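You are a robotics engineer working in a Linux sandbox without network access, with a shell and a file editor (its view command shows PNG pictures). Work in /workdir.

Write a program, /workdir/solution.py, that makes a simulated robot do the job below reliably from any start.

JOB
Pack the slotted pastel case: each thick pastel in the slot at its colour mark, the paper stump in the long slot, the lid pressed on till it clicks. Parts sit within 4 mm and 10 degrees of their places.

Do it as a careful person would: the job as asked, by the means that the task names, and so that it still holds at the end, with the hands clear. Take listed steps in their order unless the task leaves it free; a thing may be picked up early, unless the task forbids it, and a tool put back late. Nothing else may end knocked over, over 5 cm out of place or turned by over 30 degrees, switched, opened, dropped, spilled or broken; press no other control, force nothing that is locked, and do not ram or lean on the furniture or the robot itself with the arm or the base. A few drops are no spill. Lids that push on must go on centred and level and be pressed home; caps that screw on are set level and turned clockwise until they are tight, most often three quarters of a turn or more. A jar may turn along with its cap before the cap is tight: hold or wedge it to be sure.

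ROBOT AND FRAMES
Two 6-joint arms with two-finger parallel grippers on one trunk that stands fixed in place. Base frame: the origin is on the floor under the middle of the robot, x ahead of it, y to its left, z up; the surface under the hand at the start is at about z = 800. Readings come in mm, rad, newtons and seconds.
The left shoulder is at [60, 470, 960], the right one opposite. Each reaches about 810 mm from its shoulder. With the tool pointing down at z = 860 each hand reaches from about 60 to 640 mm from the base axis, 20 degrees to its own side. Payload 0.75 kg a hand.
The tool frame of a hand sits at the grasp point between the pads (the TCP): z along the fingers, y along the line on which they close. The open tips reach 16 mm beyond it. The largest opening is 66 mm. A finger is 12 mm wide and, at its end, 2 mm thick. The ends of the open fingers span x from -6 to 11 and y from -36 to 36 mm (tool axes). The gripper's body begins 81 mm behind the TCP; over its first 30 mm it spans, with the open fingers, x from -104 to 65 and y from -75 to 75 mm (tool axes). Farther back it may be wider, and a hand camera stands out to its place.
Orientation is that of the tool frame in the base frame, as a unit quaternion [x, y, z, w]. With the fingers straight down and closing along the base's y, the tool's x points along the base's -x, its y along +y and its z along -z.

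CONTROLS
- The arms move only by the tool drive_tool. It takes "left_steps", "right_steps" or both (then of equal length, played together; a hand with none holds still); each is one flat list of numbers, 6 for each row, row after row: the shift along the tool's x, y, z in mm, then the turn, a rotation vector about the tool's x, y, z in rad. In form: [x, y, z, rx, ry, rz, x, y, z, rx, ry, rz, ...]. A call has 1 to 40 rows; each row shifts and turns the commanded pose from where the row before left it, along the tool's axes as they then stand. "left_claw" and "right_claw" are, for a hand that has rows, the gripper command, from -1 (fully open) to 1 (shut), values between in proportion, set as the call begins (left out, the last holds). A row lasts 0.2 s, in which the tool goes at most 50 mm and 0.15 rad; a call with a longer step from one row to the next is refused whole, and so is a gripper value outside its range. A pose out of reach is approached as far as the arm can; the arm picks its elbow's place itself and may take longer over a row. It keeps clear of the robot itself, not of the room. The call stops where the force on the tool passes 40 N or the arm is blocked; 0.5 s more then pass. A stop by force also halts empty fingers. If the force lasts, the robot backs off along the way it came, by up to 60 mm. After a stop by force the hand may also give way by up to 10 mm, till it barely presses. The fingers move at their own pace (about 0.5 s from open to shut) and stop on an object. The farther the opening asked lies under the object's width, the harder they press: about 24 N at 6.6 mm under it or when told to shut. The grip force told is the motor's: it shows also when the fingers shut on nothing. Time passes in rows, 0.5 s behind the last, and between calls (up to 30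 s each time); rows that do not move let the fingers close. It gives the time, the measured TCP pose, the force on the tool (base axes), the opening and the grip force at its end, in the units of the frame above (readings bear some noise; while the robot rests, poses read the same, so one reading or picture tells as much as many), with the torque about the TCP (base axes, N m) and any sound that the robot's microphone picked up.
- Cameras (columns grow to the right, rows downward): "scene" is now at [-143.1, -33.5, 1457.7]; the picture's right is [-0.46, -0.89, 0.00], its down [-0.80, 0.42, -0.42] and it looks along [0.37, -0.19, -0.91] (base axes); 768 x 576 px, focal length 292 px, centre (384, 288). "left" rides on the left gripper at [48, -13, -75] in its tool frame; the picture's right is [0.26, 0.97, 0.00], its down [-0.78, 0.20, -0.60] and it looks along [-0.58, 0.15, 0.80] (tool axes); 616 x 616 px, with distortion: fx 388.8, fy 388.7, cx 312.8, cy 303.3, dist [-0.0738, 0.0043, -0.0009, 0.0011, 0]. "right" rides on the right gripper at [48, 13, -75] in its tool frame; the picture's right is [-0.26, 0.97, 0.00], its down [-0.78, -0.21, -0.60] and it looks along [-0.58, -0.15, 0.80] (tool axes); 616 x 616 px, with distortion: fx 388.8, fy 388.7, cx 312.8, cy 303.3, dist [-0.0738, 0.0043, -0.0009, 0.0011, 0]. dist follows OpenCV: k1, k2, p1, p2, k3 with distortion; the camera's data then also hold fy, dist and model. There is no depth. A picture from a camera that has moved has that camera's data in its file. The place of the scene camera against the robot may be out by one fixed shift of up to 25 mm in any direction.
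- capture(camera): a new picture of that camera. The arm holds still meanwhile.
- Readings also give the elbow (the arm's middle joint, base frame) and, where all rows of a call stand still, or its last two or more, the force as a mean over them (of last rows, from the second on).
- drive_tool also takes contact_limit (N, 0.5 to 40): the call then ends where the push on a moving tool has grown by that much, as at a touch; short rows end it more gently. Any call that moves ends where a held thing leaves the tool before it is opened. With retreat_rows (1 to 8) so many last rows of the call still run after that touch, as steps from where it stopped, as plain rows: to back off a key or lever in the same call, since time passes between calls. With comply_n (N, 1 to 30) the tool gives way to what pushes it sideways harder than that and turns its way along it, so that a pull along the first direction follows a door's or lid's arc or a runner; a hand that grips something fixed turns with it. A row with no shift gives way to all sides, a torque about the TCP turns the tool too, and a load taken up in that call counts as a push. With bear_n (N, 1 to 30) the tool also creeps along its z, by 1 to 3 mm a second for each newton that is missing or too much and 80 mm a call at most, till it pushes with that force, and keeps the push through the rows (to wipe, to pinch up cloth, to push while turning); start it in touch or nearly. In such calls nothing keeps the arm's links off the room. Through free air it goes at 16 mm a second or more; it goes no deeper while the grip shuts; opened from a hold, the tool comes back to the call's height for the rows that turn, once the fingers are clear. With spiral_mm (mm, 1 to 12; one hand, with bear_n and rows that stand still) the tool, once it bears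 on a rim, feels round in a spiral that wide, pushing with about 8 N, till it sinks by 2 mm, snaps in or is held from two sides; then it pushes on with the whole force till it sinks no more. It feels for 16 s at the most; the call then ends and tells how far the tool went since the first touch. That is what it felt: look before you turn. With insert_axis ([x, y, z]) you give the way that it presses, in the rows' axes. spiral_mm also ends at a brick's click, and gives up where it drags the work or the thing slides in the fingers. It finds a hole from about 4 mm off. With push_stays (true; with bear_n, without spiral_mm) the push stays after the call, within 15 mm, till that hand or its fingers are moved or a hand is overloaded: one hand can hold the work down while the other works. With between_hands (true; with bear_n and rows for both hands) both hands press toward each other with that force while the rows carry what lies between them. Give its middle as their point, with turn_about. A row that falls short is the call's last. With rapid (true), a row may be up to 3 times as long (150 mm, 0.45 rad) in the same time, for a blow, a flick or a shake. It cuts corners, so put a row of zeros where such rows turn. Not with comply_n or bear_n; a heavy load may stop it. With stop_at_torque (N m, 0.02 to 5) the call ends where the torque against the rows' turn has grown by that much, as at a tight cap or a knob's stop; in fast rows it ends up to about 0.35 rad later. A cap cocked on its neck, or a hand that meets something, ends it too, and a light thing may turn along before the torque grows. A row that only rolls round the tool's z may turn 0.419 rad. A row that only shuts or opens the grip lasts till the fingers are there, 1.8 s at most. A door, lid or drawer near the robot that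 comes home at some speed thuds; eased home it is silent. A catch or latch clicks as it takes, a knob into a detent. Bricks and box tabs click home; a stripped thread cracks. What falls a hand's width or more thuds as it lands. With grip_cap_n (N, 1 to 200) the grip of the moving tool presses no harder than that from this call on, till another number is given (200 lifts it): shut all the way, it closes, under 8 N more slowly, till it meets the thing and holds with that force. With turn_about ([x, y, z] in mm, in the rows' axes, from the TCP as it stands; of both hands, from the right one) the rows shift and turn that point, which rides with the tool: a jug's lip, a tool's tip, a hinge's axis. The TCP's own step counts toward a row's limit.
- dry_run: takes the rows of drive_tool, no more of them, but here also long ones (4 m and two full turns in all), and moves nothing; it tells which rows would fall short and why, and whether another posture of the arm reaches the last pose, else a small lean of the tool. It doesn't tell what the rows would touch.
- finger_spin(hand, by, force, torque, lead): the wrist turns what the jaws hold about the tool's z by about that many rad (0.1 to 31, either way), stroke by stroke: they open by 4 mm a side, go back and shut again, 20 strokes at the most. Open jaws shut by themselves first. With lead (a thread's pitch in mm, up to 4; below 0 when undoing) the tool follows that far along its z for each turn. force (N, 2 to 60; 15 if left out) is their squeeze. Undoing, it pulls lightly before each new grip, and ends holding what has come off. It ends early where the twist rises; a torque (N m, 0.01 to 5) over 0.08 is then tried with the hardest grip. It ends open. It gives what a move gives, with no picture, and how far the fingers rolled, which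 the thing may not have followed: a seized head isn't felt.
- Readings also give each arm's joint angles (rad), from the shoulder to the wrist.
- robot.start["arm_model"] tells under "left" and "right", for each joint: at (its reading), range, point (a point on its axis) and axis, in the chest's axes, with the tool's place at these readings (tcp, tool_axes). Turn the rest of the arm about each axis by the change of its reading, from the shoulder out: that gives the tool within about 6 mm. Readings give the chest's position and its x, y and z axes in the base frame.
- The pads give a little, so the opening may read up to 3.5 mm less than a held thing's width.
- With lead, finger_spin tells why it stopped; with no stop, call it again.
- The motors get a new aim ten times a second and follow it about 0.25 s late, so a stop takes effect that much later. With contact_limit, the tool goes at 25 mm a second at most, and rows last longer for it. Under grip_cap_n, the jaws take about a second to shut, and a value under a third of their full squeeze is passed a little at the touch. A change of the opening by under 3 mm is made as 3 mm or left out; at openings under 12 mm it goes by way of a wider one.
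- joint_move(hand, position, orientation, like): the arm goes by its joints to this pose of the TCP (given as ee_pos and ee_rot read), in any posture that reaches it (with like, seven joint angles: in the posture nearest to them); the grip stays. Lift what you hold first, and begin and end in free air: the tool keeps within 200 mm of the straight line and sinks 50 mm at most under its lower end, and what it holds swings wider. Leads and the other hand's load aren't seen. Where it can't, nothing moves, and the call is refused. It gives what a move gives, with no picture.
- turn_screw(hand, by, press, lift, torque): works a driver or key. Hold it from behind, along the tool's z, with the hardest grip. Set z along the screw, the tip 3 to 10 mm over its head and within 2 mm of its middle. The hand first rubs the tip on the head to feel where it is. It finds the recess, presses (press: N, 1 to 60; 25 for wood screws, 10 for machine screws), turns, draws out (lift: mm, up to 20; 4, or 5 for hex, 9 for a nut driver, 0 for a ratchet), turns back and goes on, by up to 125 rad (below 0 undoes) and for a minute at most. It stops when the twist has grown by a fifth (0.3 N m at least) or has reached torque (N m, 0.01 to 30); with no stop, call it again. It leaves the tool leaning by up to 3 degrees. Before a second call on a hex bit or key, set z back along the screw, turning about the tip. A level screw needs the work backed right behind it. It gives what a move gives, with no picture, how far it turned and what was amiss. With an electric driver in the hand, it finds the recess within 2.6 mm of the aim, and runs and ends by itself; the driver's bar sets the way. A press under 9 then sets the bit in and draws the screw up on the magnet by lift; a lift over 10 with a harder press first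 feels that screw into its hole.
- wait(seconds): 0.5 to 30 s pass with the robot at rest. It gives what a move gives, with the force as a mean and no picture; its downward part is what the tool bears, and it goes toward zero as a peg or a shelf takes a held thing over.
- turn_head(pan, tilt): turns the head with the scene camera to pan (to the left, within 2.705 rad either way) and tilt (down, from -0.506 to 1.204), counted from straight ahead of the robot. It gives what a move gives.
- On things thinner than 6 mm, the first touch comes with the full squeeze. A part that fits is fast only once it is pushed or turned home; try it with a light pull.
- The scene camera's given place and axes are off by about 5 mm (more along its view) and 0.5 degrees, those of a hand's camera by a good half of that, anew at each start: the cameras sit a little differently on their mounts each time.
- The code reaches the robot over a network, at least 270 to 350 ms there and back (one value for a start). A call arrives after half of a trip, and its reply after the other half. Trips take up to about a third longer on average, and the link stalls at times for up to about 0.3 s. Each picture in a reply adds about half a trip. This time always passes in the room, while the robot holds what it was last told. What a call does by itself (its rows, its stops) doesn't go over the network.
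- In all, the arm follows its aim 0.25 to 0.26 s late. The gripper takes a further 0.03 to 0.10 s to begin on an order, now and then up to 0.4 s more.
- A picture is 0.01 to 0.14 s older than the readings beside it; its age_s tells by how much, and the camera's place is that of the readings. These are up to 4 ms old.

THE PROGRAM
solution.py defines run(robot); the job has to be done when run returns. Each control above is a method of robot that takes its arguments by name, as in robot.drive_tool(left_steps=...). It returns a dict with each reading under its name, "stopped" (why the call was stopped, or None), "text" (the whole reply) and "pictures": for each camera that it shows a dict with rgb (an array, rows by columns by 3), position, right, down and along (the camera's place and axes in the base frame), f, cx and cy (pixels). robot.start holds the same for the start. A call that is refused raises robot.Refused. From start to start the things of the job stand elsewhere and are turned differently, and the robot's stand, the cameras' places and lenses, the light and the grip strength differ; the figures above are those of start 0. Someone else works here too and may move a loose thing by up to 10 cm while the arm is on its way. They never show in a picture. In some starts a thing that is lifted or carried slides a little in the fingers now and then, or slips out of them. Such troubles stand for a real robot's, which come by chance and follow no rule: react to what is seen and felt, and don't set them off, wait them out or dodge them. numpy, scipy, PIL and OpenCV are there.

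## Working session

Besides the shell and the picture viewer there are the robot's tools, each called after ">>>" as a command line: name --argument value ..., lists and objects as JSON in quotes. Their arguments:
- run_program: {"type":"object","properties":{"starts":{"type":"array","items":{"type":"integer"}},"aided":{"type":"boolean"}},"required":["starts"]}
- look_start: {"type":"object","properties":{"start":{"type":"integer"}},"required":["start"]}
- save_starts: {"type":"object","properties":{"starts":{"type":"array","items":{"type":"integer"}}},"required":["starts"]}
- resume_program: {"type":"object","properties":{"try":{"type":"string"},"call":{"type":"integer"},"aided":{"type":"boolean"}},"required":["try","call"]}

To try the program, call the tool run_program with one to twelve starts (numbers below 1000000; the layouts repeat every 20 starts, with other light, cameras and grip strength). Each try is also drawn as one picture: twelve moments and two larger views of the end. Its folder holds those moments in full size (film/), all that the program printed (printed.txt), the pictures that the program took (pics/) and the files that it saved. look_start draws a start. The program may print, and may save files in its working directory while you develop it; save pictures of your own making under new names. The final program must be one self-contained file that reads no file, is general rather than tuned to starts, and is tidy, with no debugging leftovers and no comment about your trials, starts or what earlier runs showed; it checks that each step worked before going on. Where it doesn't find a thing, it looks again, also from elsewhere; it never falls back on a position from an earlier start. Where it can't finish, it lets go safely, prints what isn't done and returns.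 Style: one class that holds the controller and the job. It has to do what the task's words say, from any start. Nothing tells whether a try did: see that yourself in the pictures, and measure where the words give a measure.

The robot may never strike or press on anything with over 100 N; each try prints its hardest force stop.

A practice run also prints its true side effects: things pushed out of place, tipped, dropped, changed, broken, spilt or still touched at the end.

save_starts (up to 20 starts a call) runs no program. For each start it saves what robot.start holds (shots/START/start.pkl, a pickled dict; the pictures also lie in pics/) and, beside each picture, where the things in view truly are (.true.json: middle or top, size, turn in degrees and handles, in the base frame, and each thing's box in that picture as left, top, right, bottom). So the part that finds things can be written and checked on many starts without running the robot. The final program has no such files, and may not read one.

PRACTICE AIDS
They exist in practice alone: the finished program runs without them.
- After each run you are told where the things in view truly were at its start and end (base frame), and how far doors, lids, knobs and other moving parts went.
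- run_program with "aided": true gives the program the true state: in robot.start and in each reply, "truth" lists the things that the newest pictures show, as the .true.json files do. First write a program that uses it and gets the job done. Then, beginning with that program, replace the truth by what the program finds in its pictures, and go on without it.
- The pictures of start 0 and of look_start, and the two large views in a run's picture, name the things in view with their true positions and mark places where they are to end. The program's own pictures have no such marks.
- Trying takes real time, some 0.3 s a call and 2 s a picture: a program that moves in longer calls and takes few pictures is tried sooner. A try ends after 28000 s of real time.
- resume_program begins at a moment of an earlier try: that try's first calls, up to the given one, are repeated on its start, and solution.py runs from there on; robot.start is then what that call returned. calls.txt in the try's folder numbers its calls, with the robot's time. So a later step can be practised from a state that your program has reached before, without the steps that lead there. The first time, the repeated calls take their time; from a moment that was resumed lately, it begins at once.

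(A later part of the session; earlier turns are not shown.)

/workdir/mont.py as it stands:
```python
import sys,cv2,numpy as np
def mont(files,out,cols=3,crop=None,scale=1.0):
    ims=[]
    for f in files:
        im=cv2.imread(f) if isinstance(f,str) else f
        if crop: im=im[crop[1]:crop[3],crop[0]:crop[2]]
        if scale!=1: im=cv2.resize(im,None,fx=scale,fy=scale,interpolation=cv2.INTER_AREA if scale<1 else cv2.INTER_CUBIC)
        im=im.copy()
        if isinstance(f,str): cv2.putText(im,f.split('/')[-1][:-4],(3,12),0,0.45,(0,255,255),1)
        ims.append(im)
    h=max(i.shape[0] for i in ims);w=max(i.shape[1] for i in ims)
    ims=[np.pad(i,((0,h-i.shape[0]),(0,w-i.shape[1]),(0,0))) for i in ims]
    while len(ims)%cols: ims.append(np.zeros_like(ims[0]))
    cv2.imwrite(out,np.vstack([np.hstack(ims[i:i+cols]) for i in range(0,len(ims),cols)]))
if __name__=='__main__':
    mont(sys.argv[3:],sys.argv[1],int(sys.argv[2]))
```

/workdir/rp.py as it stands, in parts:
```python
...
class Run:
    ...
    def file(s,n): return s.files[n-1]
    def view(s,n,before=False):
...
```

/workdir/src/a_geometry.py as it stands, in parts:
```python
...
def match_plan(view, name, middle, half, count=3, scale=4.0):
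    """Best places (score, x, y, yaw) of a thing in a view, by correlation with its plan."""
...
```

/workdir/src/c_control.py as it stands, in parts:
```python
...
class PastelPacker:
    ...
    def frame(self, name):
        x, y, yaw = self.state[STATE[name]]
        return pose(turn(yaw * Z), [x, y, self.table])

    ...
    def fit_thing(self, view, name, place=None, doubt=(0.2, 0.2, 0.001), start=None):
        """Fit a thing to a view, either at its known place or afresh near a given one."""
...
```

```bash
cd /workdir && cat > t97.py <<'EOF'
from rp import *
r=Run('016_start196'); p=r.p
print([(e['n'],e['hand'][0],e['tag'],e['fits']) for e in r.log[:26]])
es=[e for e in r.log if e['hand']=='left' and e['tag']==('locate',)][:9]
mont([r.file(e['n']) for e in es[:6]],'pics/m.png',3,scale=.75)
for e in es[:6]:
    v=r.view(e['n']); print(e['n'],p.state[27:30],p.state[6:12]*[1,1,1,57,57,57])
    for place in match_plan(v,'board',p.frame('board')[:3,3],(120,120)):
        f=p.fit_thing(v,'board',place[1:],(8,8,.08)); print('   ',np.array(place),f.good,f.count,f.shown,round(f.share,2),f.sides,round(f.surprise),f.value[12:15])
EOF
OMP_NUM_THREADS=1 python3 t97.py
```

```text
[(2, 'r', None, []), (3, 'r', None, []), (4, 'r', None, []), (5, 'r', None, []), (7, 'r', ('locate',), []), (8, 'r', None, ['case']), (9, 'r', None, ['case']), (10, 'r', None, ['case']), (12, 'r', ('locate',), []), (14, 'l', None, []), (15, 'l', None, []), (16, 'l', None, []), (17, 'l', None, []), (19, 'l', ('locate',), []), (20, 'l', ('locate',), []), (21, 'l', ('locate',), []), (22, 'l', ('locate',), []), (23, 'l', ('locate',), []), (24, 'l', ('locate',), []), (25, 'l', ('locate',), []), (26, 'l', ('locate',), []), (27, 'l', ('locate',), []), (29, 'r', None, []), (30, 'r', None, []), (31, 'r',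 None, []), (32, 'r', None, [])]
19 [522.  -50.   -1.5] [ 1.9 -1.6  4.1 -0.1 -0.  -0. ]
    [  0.5 542.  -42.   -1.7] True 121 131 0.69 4 30 [529.1 -48.2  -1.4]
    [  0.5 554.   10.   -1.8] False 85 116 0.17 3 29 [540.3   3.9  -1.5]
    [  0.4 562.   42.   -1.9] False 62 105 0.26 3 17 [554.8  41.7  -1.7]
20 [522.  -50.   -1.5] [ 1.9 -1.6  4.1 -0.1 -0.  -0. ]
    [  0.6 538.  -42.   -1.5] True 124 137 0.62 4 17 [524.2 -40.9  -1.3]
    [  0.5 534.   -6.   -1.5] True 112 140 0.76 3 9 [525.2  -4.7  -1.4]
    [  0.5 558.  -22.   -1.8] True 90 133 0.43 4 38 [534.1 -24.2  -1.4]
21 [522.  -50.   -1.5] [ 1.9 -1.6  4.1 -0.1 -0.  -0. ]
    [  0.5 542.  -38.   -1.7] True 116 135 0.35 4 30 [532.2 -49.5  -1.4]
    [  0.4 526.   30.   -1.5] True 79 96 0.55 3 7 [521.7  28.6  -1.4]
    [  0.4 558.   14.   -1.9] False 58 105 0.2 3 13 [548.4  15.6  -1.7]
22 [250.  106.   -1.5] [ 1.9 -1.6  4.1 -0.1 -0.  -0. ]
    [  0.4 186.  222.   -0.1] False 1 89 0.0 3 0 [185.7 222.   -0.1]
    [  0.4 186.  218.   -3.1] False 1 91 0.0 3 0 [185.3 218.   -3.2]
    [  0.4 282.  226.   -1.4] False 61 97 0.03 3 52 [279.3 210.   -1.6]
23 [250.  106.   -1.5] [ 1.9 -1.6  4.1 -0.1 -0.  -0. ]
    [  0.4 306.  218.   -1.6] False 55 112 0.0 3 0 [306.  218.   -1.6]
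    [  0.4 142.  182.   -0.4] False 9 104 0.0 3 0 [140.3 183.4  -0.4]
    [  0.4 130.  226.   -2.2] False 0 63 0.0 3 0 [130.  226.   -2.2]
24 [250.  106.   -1.5] [ 1.9 -1.6  4.1 -0.1 -0.  -0. ]
    [  0.4 278.  222.   -1.4] False 11 108 0.03 3 1 [276.5 224.9  -1.4]
    [  0.4 282.  194.   -1.4] False 12 144 0.0 4 1 [281.3 198.2  -1.4]
    [  0.4 338.  214.   -3.1] False 37 124 0.0 4 1 [339.2 216.7  -3.2]
```

View /workdir/pics/m.png

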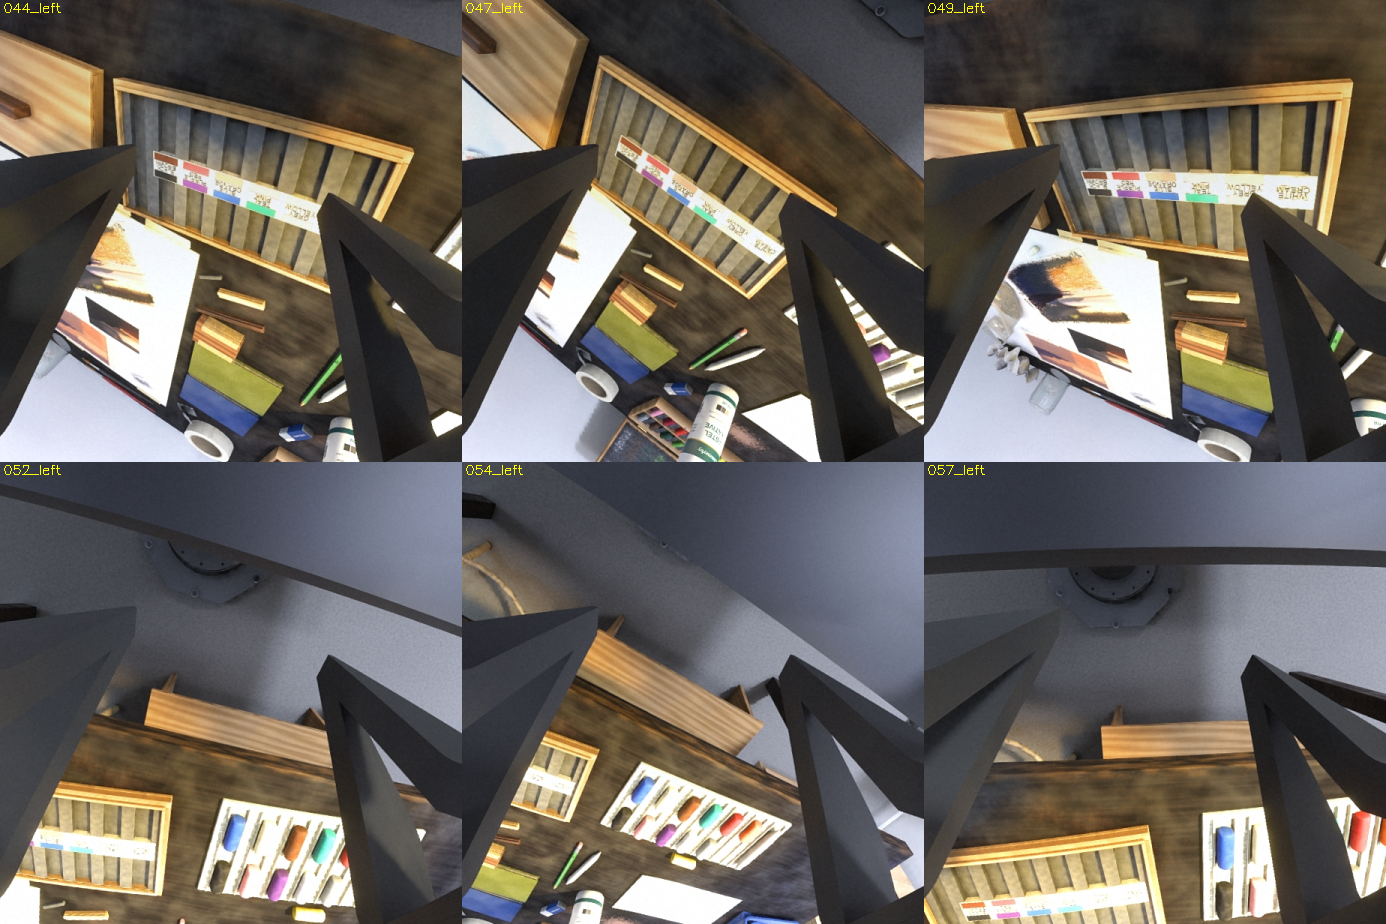

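```bash
cd /workdir && wc -l src/*.py && cat t97.py && ls runs/016_start196/pics | head -30 && grep -n "overview" src/*.py
```

```text
   502 src/a_geometry.py
   296 src/b_rods.py
   390 src/c_control.py
   181 src/c_stock.py
   339 src/d_rods.py
   221 src/e_job.py
    80 src/y_dev.py
    38 src/z_aided.py
    44 src/z_exp.py
     4 src/z_final.py
    21 src/z_fric.py
    32 src/z_lid.py
     1 src/z_none.py
     5 src/z_run.py
    20 src/z_test.py
  2174 total
from rp import *
r=Run('016_start196'); p=r.p
print([(e['n'],e['hand'][0],e['tag'],e['fits']) for e in r.log[:26]])
es=[e for e in r.log if e['hand']=='left' and e['tag']==('locate',)][:9]
mont([r.file(e['n']) for e in es[:6]],'pics/m.png',3,scale=.75)
for e in es[:6]:
    v=r.view(e['n']); print(e['n'],p.state[27:30],p.state[6:12]*[1,1,1,57,57,57])
    for place in match_plan(v,'board',p.frame('board')[:3,3],(120,120)):
        f=p.fit_thing(v,'board',place[1:],(8,8,.08)); print('   ',np.array(place),f.good,f.count,f.shown,round(f.share,2),f.sides,round(f.surprise),f.value[12:15])
000_left.json
000_left.png
000_right.json
000_right.png
000_scene.json
000_scene.png
004_scene.json
004_scene.png
006_right.json
006_right.png
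009_right.json
009_right.png
011_right.json
011_right.png
013_right.json
013_right.png
015_scene.json
015_scene.png
017_right.json
017_right.png
020_right.json
020_right.png
022_right.json
022_right.png
025_right.json
025_right.png
026_scene.json
026_scene.png
028_right.json
028_right.png
src/c_control.py:324:    def overview(self, name):
src/c_control.py:338:        for _, *place in self.overview(name):
src/c_control.py:359:        for _, x, y, _ in self.overview(backdrop):
```

```bash
cd /workdir && cat src/a_geometry.py
```

```text
"""Pack the slotted pastel case: twelve pastels, the paper stump, then the lid.

The arms' readings are off by degrees, so each hand calibrates itself: edge models of the case,
the board, the lid and the fingers are fitted to its pictures, and a Kalman filter keeps the joint
offsets, the camera mounts and the places of these things.  Pastels and the stump ("rods") are found
by their outlines and told apart by their colours.  Lengths are in mm, angles in rad.
"""
from itertools import product
from types import SimpleNamespace

import cv2
import numpy as np
from scipy.ndimage import gaussian_filter1d
from scipy.optimize import linear_sum_assignment
from scipy.spatial.transform import Rotation

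HANDS = ("left", "right")
SIDE = {"left": 1, "right": -1}
OTHER = {"left": "right", "right": "left"}
X, Y, Z = np.eye(3)

# The robot.
JOINTS = [0, 1, 3, 4, 5, 6]
FRICTION = np.array([1.9, 10.7, 6.3, 2.2, 3.5, 2.0]) / 1000   # a little under each joint's dead band
FINGERS_DOWN = np.diag([-1.0, 1.0, -1.0])
FULL_OPENING = 66.0
TIP = np.array([3.1, 0.0, 17.0])       # middle between the finger ends, in the tool frame
TIP_HALF_WIDTH, TIP_THICKNESS = 4.9, 1.5
WIDENING, THICKENING = 0.21, 0.425     # growth of a finger per mm back from its end
BODY = np.array(list(product((-104, 65), (-75, 75), (-81, -111))), float)
EASY_STRETCH, MAX_STRETCH = 584.0, 598.0   # shoulder to wrist

# The things, each in its own frame: x along its long side, z up from the table.
TABLE_Z = 800.0
CASE_HALF, LIP_HALF, CASE_INNER = (137.0, 75.5), (130.9, 69.2), (128.3, 66.5)
FOOT_Z, SHOULDER_Z, LIP_Z, FOAM_Z, LABEL_Z = 3.5, 15.6, 21.0, 16.0, 16.6
LABEL_X, LABEL_HALF = (-123.8, 88.0), 14.1
MARK_HALF, MARK_Y = 14.55, (5.8, 13.3)
SLOT_X, SLOT_Y, LONG_SLOT_X, SEAT_Z = 36.0 * np.arange(-3, 3), 40.0, 108.0, 17.0
BOARD_HALF, BOARD_Z, RIB_Z, GROOVE_Z = (140.0, 75.0), 6.0, 10.0, 14.0
GROOVE_X = np.array([-119.5, -78.0, -39.0, 0.0, 39.0, 78.0, 117.0])
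LID_Z, LID_SEAT_Z, HANDLE_HALF, HANDLE_Z = 20.0, 17.0, (34.6, 7.45), 43.0
PASTEL_HALF, STUMP_HALF, RADIUS, ROUNDING = 22.6, 64.0, 8.1, 2.5
STUMP_BODY, STUMP_APEX = 38.0, 66.0
PASTEL_PLAY, STUMP_PLAY = 3.1, 2.3     # either way along their slots
OFF_CENTRE = 1.9                       # a rod farther than this from its slot's middle is moved there

# Where a thing has to be for the arm that works on it: middle and half sizes.
REACH = {"board": ((430, 210), (200, 280)), "case": ((430, -100), (200, 280)), "lid": ((430, -420), (200, 240))}

# The colour marks as printed on the case's label, row by row from its pale end.
MARKS = {1: ("white", "grey", "teal", "blue", "purple", "black"),
         -1: ("cream", "yellow", "pink", "orange", "red", "brown")}
STUMP = "stump"
NAMES = MARKS[1] + MARKS[-1] + (STUMP,)
PALE = ("white", "grey", "cream")

# Places where a rod can lie along y: the thing, and the rod's middle in its frame.
SLOTS = {name: ("case", (x, row * SLOT_Y, SEAT_Z)) for row in MARKS for name, x in zip(MARKS[row], SLOT_X)}
SLOTS[STUMP] = ("case", (LONG_SLOT_X, 0.0, SEAT_Z))
GROOVES = [("board", (x, y, GROOVE_Z)) for x in GROOVE_X for y in (-37.0, 37.0, 0.0)]

# Colours as lightness and two hues (see `tones`), each against the board's.
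TONES = {"white": (0.19, -0.04, -0.19), "grey": (-0.15, -0.03, -0.17), "teal": (-0.55, -1.38, -0.06),
         "blue": (-0.64, -0.6, -1.14), "purple": (-0.69, 0.66, -1.17), "black": (-1.15, 0.05, -0.09),
         "cream": (0.09, 0.01, 0.05), "yellow": (-0.25, 0.09, 1.3), "pink": (-0.09, 0.5, -0.21),
         "orange": (-0.52, 0.85, 0.91), "red": (-0.86, 1.7, 0.1), "brown": (-1.03, 0.68, 0.37),
         STUMP: (-0.15, 0.03, -0.11)}
FOAM_TONE = (-0.45, 0.03, -0.07)
SURE = 0.42                            # an outline so like a rod's needs no second look
BOARD_SAMPLES = np.array(list(product(np.arange(-134, 135, 4), np.arange(-70, 71, 4), [BOARD_Z])))
FOAM_SAMPLES = np.array([(rib + x, row * y, FOAM_Z) for rib, x, row, y
                         in product(SLOT_X + 18, (-3, 0, 3), MARKS, np.arange(22, 59, 4))])

# Handling the rods.
GRIP_FORCE, SLIDE_FORCE = 14.0, 8.0
GRIP_DEPTH = 5.0                       # the open fingers pass a rod's axis by this much at most
PASS_X, PASS_HEIGHT, PASS_ROLL, PASS_OFFSET, PASS_DEPTH = 420.0, 62.0, 0.96, 11.5, 7.0
STUMP_GRIP = -23.0                     # held so far off its middle, the stump shows the camera its near point
HOVER, CARRY_HEIGHT = 35.0, 60.0
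PICK_CLEARANCE, SLIDE_CLEARANCE, DROP_CLEARANCE = 1.5, 1.8, 2.2   # under the finger ends
PITCHES = np.radians((0, -15, 10, 20, 28, 35, 41))
SINK = 2.5                             # half shut, the fingers go this much deeper
ATTEMPTS, CENTRINGS = 12, 4
LID_HAND, LID_GRIP_Z, LID_LIFT = "right", 32.0, 22.0

# Where each unknown stands in the filter's state.
STATE = {"left": np.arange(0, 12), "right": np.arange(12, 24), "case": np.arange(24, 27),
         "board": np.arange(27, 30), "lid": np.arange(30, 33), "table": np.arange(33, 34)}
ARM_SPREAD = [0.015, 0.02, 0.015, 0.03, 0.03, 0.08, 3.0, 3.0, 5.0, 0.003, 0.003, 0.003]
ARM_DRIFT = [0.0003] * 6 + [0.0] * 6
PLAY = [0.35] * 3 + [0.002] * 3        # what the offsets leave unexplained in one picture


class Setback(Exception):
    """A step has not worked; the robot has to look round again."""


# ---------------------------------------------------------------- geometry

def turn(vector):
    return cv2.Rodrigues(np.asarray(vector, float))[0]


def turn_vector(rotation):
    return Rotation.from_matrix(rotation).as_rotvec()


def unit(vectors):
    return vectors / np.maximum(np.linalg.norm(vectors, axis=-1, keepdims=True), 1e-9)


def pose(rotation, position):
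    result = np.eye(4)
    result[:3, :3], result[:3, 3] = rotation, position
    return result


def invert(frame):
    return pose(frame[:3, :3].T, -frame[:3, :3].T @ frame[:3, 3])


def apply(frame, points):
    return np.asarray(points, float) @ frame[:3, :3].T + frame[:3, 3]


def shifted(frame, shift):
    return pose(frame[:3, :3], frame[:3, 3] + shift)


def twist(six):
    return pose(turn(six[3:]), six[:3])


def untwist(frame):
    return np.r_[frame[:3, 3], turn_vector(frame[:3, :3])]


def pose_error(goal, actual):
    """Shift and turn, in base axes, that lead from one pose to another."""
    return np.r_[goal[:3, 3] - actual[:3, 3], turn_vector(goal[:3, :3] @ actual[:3, :3].T)]


def advanced(frame, change):
    return pose(turn(change[3:]) @ frame[:3, :3], frame[:3, 3] + change[:3])


def heading(axis):
    return np.arctan2(axis[1], axis[0])


def frame_along(axis):
    """Axes with x along the given one and y level."""
    across = unit(np.cross(Z, axis))
    return np.c_[axis, across, np.cross(axis, across)]


def grip_axes(axis, pitch=0.0, roll=0.0):
    """Tool axes that close across an axis; the fingers lean along it by pitch, round it by roll."""
    return frame_along(axis) @ turn(roll * X) @ turn(-pitch * Y) @ FINGERS_DOWN


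def make_grip(offset, pitch, depth=GRIP_DEPTH):
    """A rod's middle and axis in the tool frame when it is held off its middle by leaning fingers."""
    axis, down = np.array([[-np.cos(pitch), 0, np.sin(pitch)], [np.sin(pitch), 0, np.cos(pitch)]])
    return SimpleNamespace(centre=TIP - depth * down - offset * axis, axis=axis)


def tool_for(grip, centre, axis, roll=0.0):
    """The tool pose that has a gripped rod lie with this middle and axis."""
    axes = frame_along(axis) @ turn(roll * X) @ frame_along(grip.axis @ FINGERS_DOWN).T @ FINGERS_DOWN
    return pose(axes, centre - axes @ grip.centre)


def facing_left(frame):
    """A thing's frame, turned half round if need be so that its x points to the robot's left."""
    return frame if frame[1, 0] > 0 else frame @ pose(turn(np.pi * Z), 0)


def tool_on_lid(grip, lid):
    """The tool pose that has the lid, gripped by its handle, lie in this frame."""
    return tool_for(grip, apply(lid, LID_GRIP_Z * Z), lid[:3, 0], np.arcsin(lid[2, 1]))


def backed(tool, distance):
    return shifted(tool, -distance * tool[:3, 2])


def claw(opening):
    return float(np.clip(1 - 2 * opening / FULL_OPENING, -1, 1))


# ---------------------------------------------------------------- pictures

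def camera_pose(picture):
    axes = np.array([picture["right"], picture["down"], picture["along"]], float).T
    return pose(Rotation.from_matrix(axes).as_matrix(), picture["position"])


def project(picture, points):
    """Pixels of points given in the camera's frame."""
    depth = np.maximum(points[..., 2], 1.0)
    x, y = points[..., 0] / depth, points[..., 1] / depth
    k1, k2, p1, p2, _ = picture.get("dist", [0] * 5)
    r2 = np.minimum(x * x + y * y, 2.5)
    gain = 1 + k1 * r2 + k2 * r2 * r2
    column = picture["f"] * (x * gain + 2 * p1 * x * y + p2 * (r2 + 2 * x * x)) + picture["cx"]
    row = picture.get("fy", picture["f"]) * (y * gain + p1 * (r2 + 2 * y * y) + 2 * p2 * x * y)
    return np.stack([column, row + picture["cy"]], -1)


def sample(image, pixels):
    """Bilinear values of an image at an array of pixels with two leading dimensions."""
    return cv2.remap(image, np.clip(pixels, -9, 9999).astype(np.float32), None, cv2.INTER_LINEAR)


def tones(rgb):
    """Lightness and two hues on a log scale, on which shadows change little but the lightness."""
    red, green, blue = np.moveaxis(np.log(np.asarray(rgb, np.float32) + 12), -1, 0)
    return np.stack([(red + green + blue) / 3, 1.5 * (red - green), 1.5 * (green - blue)], -1)


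def make_view(picture, camera, hand=None):
    """A picture with what the fits need: smoothed colours, edge channels, a map of unhidden pixels."""
    rgb = cv2.GaussianBlur(picture["rgb"].astype(np.float32), (0, 0), 0.7)
    channels = np.dstack([rgb[..., 0] - 0.7 * rgb[..., 2], rgb.mean(2), rgb.min(2), 50 * np.log(rgb.mean(2) + 15)])
    clear = np.pad(np.ones(np.subtract(rgb.shape[:2], 6), np.float32), 3)
    return SimpleNamespace(picture=picture, camera=camera, hand=hand, rgb=rgb, channels=channels, clear=clear,
                           tones=tones(rgb), palette=None)


def hide(view, points, margin=5):
    """Mark as hidden what lies behind the hull of points given in the camera's frame."""
    hull = cv2.convexHull(project(view.picture, points).astype(np.int32))
    cv2.fillConvexPoly(view.clear, hull, 0)
    cv2.polylines(view.clear, [hull], True, 0, 2 * margin)


def finger_points(side, opening, backs):
    """Corners of a finger's cross-sections at some distances from its end, in the tool frame."""
    return TIP + np.array([[end * (TIP_HALF_WIDTH + WIDENING * back),
                            side * (opening / 2 + outer * (TIP_THICKNESS + THICKENING * back)), -back]
                           for back, end, outer in product(backs, (-1, 1), (0, 1))])


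def carriage_points(side, opening):
    return np.array([[x, side * (opening / 2 + y), z] for x, y, z in product((-12, 25), (4, 70), (-30, -55))])


def top_view(view, frame, height, half, scale):
    """The plane at a height in a frame, seen from above (columns along x, rows along y), and what shows of it."""
    xs, ys = (np.arange(-h, h + scale / 2, scale) for h in half)
    points = apply(invert(view.camera) @ frame, np.dstack([*np.meshgrid(xs, ys), np.full((len(ys), len(xs)), height)]))
    pixels = project(view.picture, points)
    blur = 0.4 * scale * view.picture["f"] / abs(view.camera[2, 3] - frame[2, 3])
    rgb = cv2.GaussianBlur(view.rgb, (0, 0), blur) if blur > 0.9 else view.rgb
    return sample(rgb, pixels), ((sample(view.clear, pixels) > 0.99) & (points[..., 2] > 1)).astype(np.float32)


# ---------------------------------------------------------------- edge models

WOOD, BRIGHT, WHITE, DIM = range(4)


def edge_model(segments):
    """Points along segments (start, end, direction from light to dark, channel, spacing)."""
    parts = []
    for start, end, darker, channel, spacing in segments:
        start, run = np.asarray(start, float), np.subtract(end, start)
        count = max(1, round(np.linalg.norm(run) / spacing))
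        points = start + np.outer((np.arange(count) + 0.5) / count, run)
        parts.append(np.c_[points, np.tile(np.r_[unit(run), darker, channel], (count, 1))])
    table = np.vstack(parts)
    return SimpleNamespace(points=table[:, :3], along=table[:, 3:6], darker=table[:, 6:9],
                           channel=table[:, 9].astype(int))


def box_outline(eye, half, foot, top, channel, spacing=5.0, inward=False):
    """A box's outline from an eye: the foot of the sides that face it, the top of the others."""
    segments = []
    for (axis, run), side in product(((0, 1), (1, 0)), (-1, 1)):
        outward = side * np.eye(3)[axis]
        middle = outward * half[axis] + Z * (foot if side * eye[axis] > half[axis] else top)
        reach = np.eye(3)[run] * (half[run] - 3)
        segments.append((middle - reach, middle + reach, -outward if inward else outward, channel, spacing))
    return segments


def case_edges(eye):
    def spread(segment):
        return (segment[0] - eye) @ segment[2] / (eye[2] - segment[0][2])

    segments = [max(pair, key=spread) for pair in zip(box_outline(eye, CASE_HALF, FOOT_Z, SHOULDER_Z, WOOD),
                                                      box_outline(eye, LIP_HALF, LIP_Z, LIP_Z, WOOD))]
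    label = LABEL_Z * Z
    for x, side in product(SLOT_X[:5] + 18, (-1, 1)):
        rib = label + [x, side * LABEL_HALF, 0]
        segments.append((rib - 4 * X, rib + 4 * X, side * Y, BRIGHT, 2))
    for x, side, half in ((LABEL_X[0], -1, 11), (LABEL_X[1], 1, 3)):
        segments.append((label + [x, -half, 0], label + [x, half, 0], side * X, BRIGHT, 2))
    for column, row in ((2, 1), (3, 1), (4, 1), (5, 1), (3, -1), (4, -1), (5, -1)):
        mark = label + SLOT_X[column] * X
        segments.append((mark + [-12, row * MARK_Y[0], 0], mark + [12, row * MARK_Y[0], 0], row * Y, WHITE, 4))
        for side in (-1, 1) if column < 5 else (-1,):
            end = mark + side * MARK_HALF * X
            segments.append((end + 7 * row * Y, end + 12 * row * Y, -side * X, WHITE, 1.25))
    return edge_model(segments)


def board_edges(eye):
    return edge_model(box_outline(eye, BOARD_HALF, 0, BOARD_Z, DIM))


def lid_edges(eye):
    return edge_model(box_outline(eye, CASE_HALF, 0, LID_Z - 1, WOOD)
                      + box_outline(eye, HANDLE_HALF, LID_Z, HANDLE_Z, BRIGHT, 3, inward=True))


def held_lid_edges(eye):
    """From so near, the handle shows both its foot and its rounded top."""
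    segments = box_outline(eye, CASE_HALF, 0, LID_Z - 1, WOOD)
    for foot in (LID_Z, HANDLE_Z - 1.5):
        handle = box_outline(eye, HANDLE_HALF, foot, HANDLE_Z - 0.6, BRIGHT, 1.0, inward=True)
        segments += handle[:2] + [(*side[:-1], 4.0) for side in handle[2:]]
    return edge_model(segments)


def finger_edges(_):
    segments = []
    for side in (-1, 1):
        end = TIP + side * FULL_OPENING / 2 * Y
        segments.append((end - 4 * X, end + 4 * X, -Z, BRIGHT, 1.3))
        far, near = end - TIP_HALF_WIDTH * X, end + [TIP_HALF_WIDTH, side * TIP_THICKNESS, 0]
        for corner, run, darker in ((far, np.array([-WIDENING, 0, -1]), X),
                                    (near, np.array([WIDENING, side * THICKENING, -1]), -X - side * Y)):
            segments.append((corner + 2 * run, corner + 30 * run, darker, BRIGHT, 2))
    return edge_model(segments)


EDGES = {"case": case_edges, "board": board_edges, "lid": lid_edges}


def find_edges(view, camera, model, reach, clear):
    """Look across each model point for its edge: which points show, their pixels, normals and offsets."""
    local = invert(camera)
    points = apply(local, model.points)
    pixels = project(view.picture, points)
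    shown = np.flatnonzero((points[:, 2] > 10) & (sample(clear, pixels[None])[0] > 0.99))
    if not len(shown):
        return shown, pixels[:0], pixels[:0], np.zeros(0), np.zeros(0, bool)
    points, pixels = points[shown], pixels[shown]
    along, darker = (project(view.picture, points + 0.1 * direction[shown] @ local[:3, :3].T) - pixels
                     for direction in (model.along, model.darker))
    along = unit(along)
    normal = along[:, ::-1] * [-1, 1]
    normal *= np.where((darker * normal).sum(1) < 0, -1, 1)[:, None]
    steps = np.arange(-reach - 1, reach + 1.1, 0.5)
    line = pixels[:, None] + steps[:, None] * normal[:, None]
    profile = sum(sample(view.channels, line + side * along[:, None]) for side in (-1, 0, 1)) / 3
    rows = np.arange(len(shown))
    profile = profile[rows, :, model.channel[shown]]
    fall = (profile[:, :-2] - profile[:, 2:]) * np.exp(-0.25 * (steps[1:-1] / reach) ** 2)
    fall *= sample(clear, line)[:, 1:-1] > 0.99
    peak = np.clip(fall.argmax(1), 1, fall.shape[1] - 2)
    before, best, after = (fall[rows, peak + k] for k in (-1, 0, 1))
    offset = steps[1:-1][peak] + 0.25 * np.clip((before - after) / np.minimum(before - 2 * best + after, -1e-6), -2, 2)
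    return shown, pixels, normal, offset, best > 4


def fit_edges(view, edges_of, camera_of, prior, spread, reaches, start=None, clear=None, near=180.0):
    """Fit the unknowns that place the camera in a model's frame, from their prior and its covariance.

    Nearer than `near`, the model's own faults outweigh the picture's grain.
    """
    value, weight = np.array(prior if start is None else start, float), np.linalg.inv(spread)
    probes = np.diag(np.minimum(0.1 * np.sqrt(np.diag(spread)), 1e-3))
    clear = view.clear if clear is None else clear
    for reach in reaches:
        camera = camera_of(value)
        model = edges_of(camera[:3, 3])
        shown, pixels, normal, offset, found = find_edges(view, camera, model, reach, clear)
        points = model.points[shown]
        slopes = np.stack([((project(view.picture, apply(invert(camera_of(value + probe)), points)) - pixels)
                            * normal).sum(1) / probe.sum() for probe in probes], 1)
        step = np.zeros(len(value))
        slack = np.maximum(1, near / apply(invert(camera), points)[:, 2])
        for scale in np.array([0.5, 0.3, 0.2, 0.15, 0.15]) * reach:
            trust = found / (slack ** 2 + ((offset - slopes @ step) / max(scale, 0.5)) ** 2) / max(1.0, reach / 4) ** 2
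            information = weight + slopes.T @ (slopes * trust[:, None])
            step = np.linalg.solve(information, slopes.T @ (offset * trust) + weight @ (prior - value))
        value = value + step
    agree = found & (abs(offset - slopes @ step) < 1.3 * slack)
    outline, marks = np.isin(model.channel[shown], (WOOD, DIM)), model.channel[shown] == WHITE
    groups = [kind & (model.darker[shown] @ way > 0.7) for kind in (outline, marks) for way in (X, -X, Y, -Y)]
    sides = np.array([group.sum() >= 7 for group in groups])
    return SimpleNamespace(value=value, spread=np.linalg.inv(information), camera=camera_of(value),
                           shown=len(shown), count=int(agree.sum()),
                           share=min((agree[group].mean() for group, seen in zip(groups, sides) if seen), default=0.0),
                           corner=sides[:2].any() and sides[2:4].any(), sides=sides[:4].sum(),
                           surprise=float((value - prior) @ weight @ (value - prior)))


def fit_held_lid(view, camera, lid):
    """The lid's frame in the tool's: about where it was, unless its edges clearly show that it has slid."""
    def moved(value):
        return lid @ pose(np.eye(3), LID_GRIP_Z * Z) @ twist(value) @ pose(np.eye(3), -LID_GRIP_Z * Z)

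    def fit(doubt, reaches, start=None):
        return fit_edges(view, held_lid_edges, lambda value: invert(moved(value)) @ camera, np.zeros(6),
                         np.diag(np.square(doubt)), reaches, start)

    fits = [fit((1, 0.4, 0.7, 0.004, 0.008, 0.004), (8, 5, 3))]
    fits += [fit((6, 0.6, 3, 0.01, 0.05, 0.01), (20, 12, 8, 5, 3), (slide, 0, 0, 0, tilt, 0))
             for slide, tilt in product((0, -5, 5, -10, 10), (0, -0.06, 0.06))]
    best = max(fits, key=lambda fit: fit.count - 0.3 * fit.surprise + 11 * (fit is fits[0]))
    return moved(best.value) if best.count > 0.55 * best.shown else None


def label_runs_right(view, camera):
    """Whether the case, seen by a camera placed in its frame, has its pale marks at the end where they belong."""
    pale = np.array(list(product(SLOT_X[:3], (-9.5, 9.5), [LABEL_Z])))[:, None] + np.outer((-8, 0, 8), X)
    pixels = project(view.picture, apply(invert(camera), np.stack([pale, pale * [-1, 1, 1]]).reshape(2, -1, 3)))
    shown, (first, last) = (sample(view.clear, pixels) > 0.99).all(0), sample(view.tones, pixels)[..., 0]
    return shown.sum() >= 4 and np.median((first - last)[shown]) > 0.1


def plan_of(name, scale):
    """A rough picture of a thing on the dark table, from above, and the area that counts."""
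    xs = np.arange(-180, 180 + scale / 2, scale)
    x, y = np.meshgrid(xs, xs)

    def inside(half, middle=(0, 0)):
        return (abs(x - middle[0]) < half[0]) & (abs(y - middle[1]) < half[1])

    plan = np.zeros((*x.shape, 3), np.float32) + np.float32([45, 38, 30])
    plan[inside(CASE_HALF)] = (225, 215, 180) if name == "board" else (215, 155, 85)
    if name == "board":
        for groove, row in product(GROOVE_X[1:], (-37, 37)):
            plan[inside((9, PASTEL_HALF), (groove, row))] = (150, 130, 105)
    if name == "lid":
        plan[inside(HANDLE_HALF)] = (105, 65, 45)
    if name == "case":
        plan[inside(CASE_INNER)] = (100, 95, 78)
        plan[inside((np.ptp(LABEL_X) / 2, LABEL_HALF), (np.mean(LABEL_X), 0))] = (240, 232, 210)
        plan[inside((54, LABEL_HALF), (36, 0)) & (abs(y) > MARK_Y[0])] = (140, 105, 110)
    return plan_channels(plan, name), inside(np.add(CASE_HALF, 14)).astype(np.float32)


def plan_channels(rgb, name):
    """What plans are matched by: light and warmth, for the pale board mostly its contrast with the table."""
    light, warmth = rgb.mean(2) / 255, (rgb[..., 0] - rgb[..., 2]) / 255
    if name == "board":
        light, warmth = 0.5 * np.log(2 * light + 0.2), 0.1 * warmth / (light + 0.1)
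    return cv2.GaussianBlur(np.dstack([light, warmth]), (0, 0), 0.7)


def match_plan(view, name, middle, half, count=3, scale=4.0):
    """Best places (score, x, y, yaw) of a thing in a view, by correlation with its plan."""
    image, seen = top_view(view, pose(np.eye(3), middle), 12.0, np.add(half, 180), scale)
    image = plan_channels(image, name) * seen[..., None]
    plan, area = plan_of(name, scale)
    planes, squares, centre = cv2.split(image), (image * image).sum(2), (len(area) - 1) / 2

    def correlate(picture, pattern):
        return cv2.matchTemplate(picture, pattern, cv2.TM_CCORR)

    places = []
    for yaw in np.radians(np.arange(-180, 180 if name == "case" else 0, 6)):
        spin = cv2.getRotationMatrix2D((centre, centre), -np.degrees(yaw), 1)
        mask = cv2.warpAffine(area, spin, area.shape)
        pattern = cv2.warpAffine(plan, spin, area.shape)
        total = np.maximum(correlate(seen, mask), 1)
        both = correlate(image, pattern * mask[..., None])
        own, theirs = correlate(squares, mask), correlate(seen, (pattern * pattern).sum(2) * mask)
        for plane, colour in zip(planes, cv2.split(pattern)):
            a, b = correlate(plane, mask), correlate(seen, colour * mask)
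            both, own, theirs = both - a * b / total, own - a * a / total, theirs - b * b / total
        score = both / np.sqrt(np.maximum(own, 0.003 * total) * np.maximum(theirs, 0.003 * total))
        score *= np.minimum(1, total / area.sum() / 0.7) ** 0.5
        for _ in range(2):
            _, peak, _, spot = cv2.minMaxLoc(score)
            places.append((peak, *(middle[:2] - half + scale * np.array(spot)), yaw))
            cv2.circle(score, spot, round(28 / scale), -1, -1)
    best = []
    for place in sorted(places, reverse=True):
        if all(np.hypot(*np.subtract(place, kept)[1:3]) > 25 or np.cos(place[3] - kept[3]) < 0.95 for kept in best):
            best.append(place)
    return best[:count]


def fit_fallen_lid(view, near):
    """The frame of the lid near a point, where it may lie flat, on the case or leaning against it."""
    fits, rests = [], ((0, 0), (LIP_Z, 0), (12, -0.1), (12, 0.1), (18, -0.14), (18, 0.14))
    spread = np.diag(np.square((10, 10, 8, 0.04, 0.06, 0.08)))
    for (_, x, y, yaw), (height, tilt) in product(match_plan(view, "lid", near, (120, 120)), rests):
        lid = facing_left(pose(turn(yaw * Z), [x, y, near[2] - LID_Z]))
        fit = fit_edges(view, lid_edges, lambda value: invert(lid @ twist(value)) @ view.camera,
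                        [0, 0, height, 0, tilt, 0], spread, (24, 16, 10, 6, 4, 3))
        if fit.count > max(70, 0.65 * fit.shown) and fit.sides >= 3:
            fits.append((fit.count, lid @ twist(fit.value)))
    return max(fits, key=lambda fit: fit[0], default=(0, None))[1]
```

```bash
cd /workdir && cat src/c_stock.py
```

```text
    # ------------------------------------------------------------ finding the rods

    def over(self, name, points, half, middle=0.0, margin=0.0):
        """Which points lie over a rectangle on a thing."""
        local = apply(invert(self.frame(name)), points)
        return (abs(local[..., 0] - middle) < half[0] + margin) & (abs(local[..., 1]) < half[1] + margin)

    def lay(self, rod, centre, axis):
        """Note where a rod lies and on what, so that it follows when that is found to have moved.

        The height of one that lies in a groove or wholly on the table is known better than it is seen.
        """
        ends = centre + np.outer((-1, 0, 1), rod.half * axis)
        under = {name: self.over(name, ends, BOARD_HALF if name == "board" else CASE_HALF) for name in EDGES}
        in_groove = under["board"][1] and abs(axis @ self.frame("board")[:3, 1]) > 0.985
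        if in_groove or not np.any(list(under.values())):
            centre, axis = np.r_[centre[:2], self.table + (GROOVE_Z if in_groove else RADIUS)], unit(axis * [1, 1, 0])
        rod.centre, rod.axis, rod.support = centre, axis, next((name for name in under if under[name][1]), None)
        if rod.support:
            local = invert(self.frame(rod.support))
            rod.local_centre, rod.local_axis = apply(local, centre), local[:3, :3] @ axis

    def berth(self, place, half=PASTEL_HALF):
        """A rod as it would lie in a slot or groove."""
        frame = self.frame(place[0])
        return SimpleNamespace(centre=apply(frame, place[1]), axis=frame[:3, 1], half=half)

    def vacant(self, place, rod):
        berth = self.berth(place, rod.half)
        return all(rod_distance(berth, other) > 2 * RADIUS + 2 for other in self.rods if other is not rod)

    def tone(self, views, rod):
        """A rod's colour against the board or the foam near it, which share its light; None if no rod shows."""
        points = np.vstack([apply(self.frame("board"), BOARD_SAMPLES), apply(self.frame("case"), FOAM_SAMPLES)])
        known = np.repeat([(0, 0, 0), FOAM_TONE], [len(BOARD_SAMPLES), len(FOAM_SAMPLES)], 0)
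        order, found, weights = np.argsort(np.linalg.norm(points - rod.centre, axis=1)), [], []
        for view in views:
            pixels, face = project(view.picture, apply(invert(view.camera), points))[None], rod_tone(view, rod)
            nearest = order[sample(view.clear, pixels)[0, order] > 0.99][:120]
            if face and len(nearest) > 20:
                ground = sample(view.tones, pixels)[0, nearest]
                light = ground - known[nearest]
                lightness, hues = light[:, 0].mean(), np.average(light[:, 1:], 0, unburnt(ground))
                found.append(face[0] - np.r_[lightness, hues, lightness])
                weights.append(face[1])
        tone = np.average(found, 0, weights) if found else None
        return None if found and self.over("case", rod.centre, CASE_HALF) and like_foam(tone) else tone

    def gaze(self, hand, target, distance, yaw=0.0, roll=0.0):
        self.travel(hand, self.viewpoint(hand, target, distance, -0.1, yaw, roll, ahead=-0.35), opening=FULL_OPENING)
        return self.look(hand, "board", "case")

    def spots_near(self, middle, step, with_case):
        """Where the middle of a rod may be that lies near a point."""
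        spots = np.array(list(product(range(-165, 166, step), range(-215, 216, step), [0]))) + middle * [1, 1, 0]
        on_case = self.over("case", spots, CASE_HALF, margin=3)
        levels = [GROOVE_Z * self.over("board", spots, BOARD_HALF), (FOAM_Z + 6) * on_case,
                  (LID_Z + RADIUS) * self.over("lid", spots, CASE_HALF)]
        return (spots + np.outer(self.table + np.maximum(np.max(levels, 0), RADIUS), Z))[with_case | ~on_case]

    def fit_lying(self, views, half, centre, axis, count=400):
        """The rod that lies near a guess; on the case it may be at any height and slant."""
        height = (2.0 if self.over("case", centre, CASE_HALF) else 0.75) * min(len(views), 2)
        return fit_rod(sights_of(views), half, centre, axis, (3, 2, height, 2.4 / half, 0.7 * height / half), count)

    def judge(self, views, rod):
        """Note the colour of something seen, and what its place says against its being one of the rods."""
        x, _, z = apply(invert(self.frame("case")), rod.centre)
        over_slot = abs((x + 18) % 36 - 18) < 4.5
        sunk = self.over("case", rod.centre, CASE_INNER) and z < (SEAT_Z if over_slot else FOAM_Z + RADIUS) - 4
        rod.tone = None if sunk else self.tone(views, rod)
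        rod.stray = max(rod.centre[0] - max(self.frame(name)[0, 3] for name in ("board", "case")) - 125, 0)
        rod.misses = sum(np.linalg.norm(rod.centre - spot) < 10 for spot in self.misses)

    def pick_out(self, views, middle, with_case, names):
        """Everything in some views that looks like one of the named rods."""
        seen = []
        for half, step, count in ((PASTEL_HALF, 3, 50), (STUMP_HALF, 4, 8)):
            if half in map(half_length, names):
                guesses = scan_rods(sights_of(views), half, self.spots_near(middle, step, with_case), count)
                seen += [self.fit_lying(views, half, *guess, 150) for guess in guesses]
        for view in views:
            hide_rods(view, [rod for rod in seen if rod.likeness > SURE])
        for rod in seen:
            self.judge(views, rod)
        return seen

    def survey(self, hand, middle, yaw):
        """Views of the table round a point."""
        self.park(OTHER[hand])
        stations = ((-75, -100), (25, -100), (110, -100), (110, 80), (25, 80), (-75, 80))
        return [self.gaze(hand, middle + [x, y * SIDE[hand], 10], 250, yaw) for x, y in stations]

    def close_views(self, hand, point):
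        self.park(OTHER[hand])
        return [self.gaze(hand, point, 160, yaw, roll) for yaw, roll in ((-0.3, 0.4), (0.0, 0.0), (0.3, -0.4))]

    def examine(self, rod):
        """Take a closer look at something that may be a rod."""
        views = self.close_views("left" if rod.centre[1] > -40 else "right", rod.centre)
        vars(rod).update(vars(self.fit_lying(views, rod.half, rod.centre, rod.axis)), examined=True)
        self.judge(views, rod)

    def overhang(self, views, name):
        """How far a rod shows beyond the play that its slot leaves it; None if it does not show there at all.

        One that has not dropped in rides with an end on the wall or the label.
        """
        berth, fits = self.berth(SLOTS[name], half_length(name)), []
        for along in (0, -6, 6):
            rise, doubt = along * (0.4 if name == STUMP else 0.8), 0.5 + abs(along) / 6
            centre, axis = berth.centre + along * berth.axis + abs(rise) * Z, unit(berth.axis + rise / berth.half * Z)
            fits.append(fit_rod(sights_of(views), berth.half, centre, axis,
                                (2, 1.5, doubt, 1 / berth.half, doubt / berth.half), 300))
        rod = max(fits, key=lambda fit: fit.likeness + 0.005 * (fit is fits[0]))
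        rod.tone, frame = self.tone(views, rod), frame_along(berth.axis)
        if merit(rod, name) < -2:
            return None
        (along, across, _), slant = (rod.centre - berth.centre) @ frame, rod.half * rod.axis @ frame[:, 1]
        return max(abs(along) - (STUMP_PLAY if name == STUMP else PASTEL_PLAY), abs(across) - PASTEL_PLAY,
                   abs(slant) - PASTEL_PLAY)

    def check_slot(self, hand, views, name, expected):
        """Whether the named rod lies in its slot; in doubt, or against expectation, by some closer looks."""
        overhang = self.overhang(views, name)
        if expected if overhang is None else not expected or overhang > 0.3:
            overhang = self.overhang(self.close_views(hand, self.berth(SLOTS[name]).centre), name)
        return overhang is not None and overhang < 1.5

    def note_packed(self, name):
        rod = self.berth(SLOTS[name], half_length(name))
        rod.name, rod.packed = name, True
        self.lay(rod, rod.centre, rod.axis)
        self.rods = [other for other in self.rods if other.name != name] + [rod]
        return rod

    def packed(self):
        return [rod.name for rod in self.rods if rod.packed]

    def row_views(self, yaw):
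        """Views from above the near row of slots, then the far one."""
        case = facing_left(self.frame("case"))
        stations = [(x, SLOT_Y - 10) for x in (-105, -35, 35, 105)] + [(x, -SLOT_Y - 15) for x in (90, 0, -90)]
        return [self.gaze("right", apply(case, (x, y, SEAT_Z)), 175, yaw) for x, y in stations]

    def inspect(self, yaw=0.0):
        """Keep as known only the rods that are seen in the slots; those that lie in each other's are not packed."""
        self.confirm("right", "case")
        views = self.row_views(yaw)
        names = [name for name in NAMES if self.check_slot("right", views, name, name in self.packed())]
        self.rods = []
        for name in names:
            rod = self.note_packed(name)
            rod.tone, rod.offset = self.tone(views, rod), slot_offset(views, rod)
        for rod, name in zip(sort_pale(self.rods, loyalty=0.025), names):
            rod.packed = rod.name == name

    def take_stock(self, yaw):
        """Find all the rods anew: those in the case, then the rest, searching ever more widely."""
        if self.rods:
            self.inspect(yaw)
        settled, seen, names = self.rods, [], [name for name in NAMES if all(rod.name != name for rod in self.rods)]
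        areas = (("left", "board", 0), ("right", "case", 0), ("left", "board", 150), ("right", "lid", 0))
        for hand, name, aside in areas:
            if not names:
                return
            self.confirm(hand, name)
            middle = self.frame(name)[:3, 3] + aside * Y
            seen += self.pick_out(self.survey(hand, middle, yaw), middle, name == "case", names)
            for _ in range(8):
                chosen = name_rods(seen, names, settled)
                doubtful = [rod for rod in chosen if not rod.examined and not convincing(rod)]
                if not doubtful:
                    break
                self.examine(doubtful[0])
            self.rods = settled + chosen
            for rod in chosen:
                self.lay(rod, rod.centre, rod.axis)
            if len(chosen) == len(names) and all(map(convincing, chosen)):
                return
```

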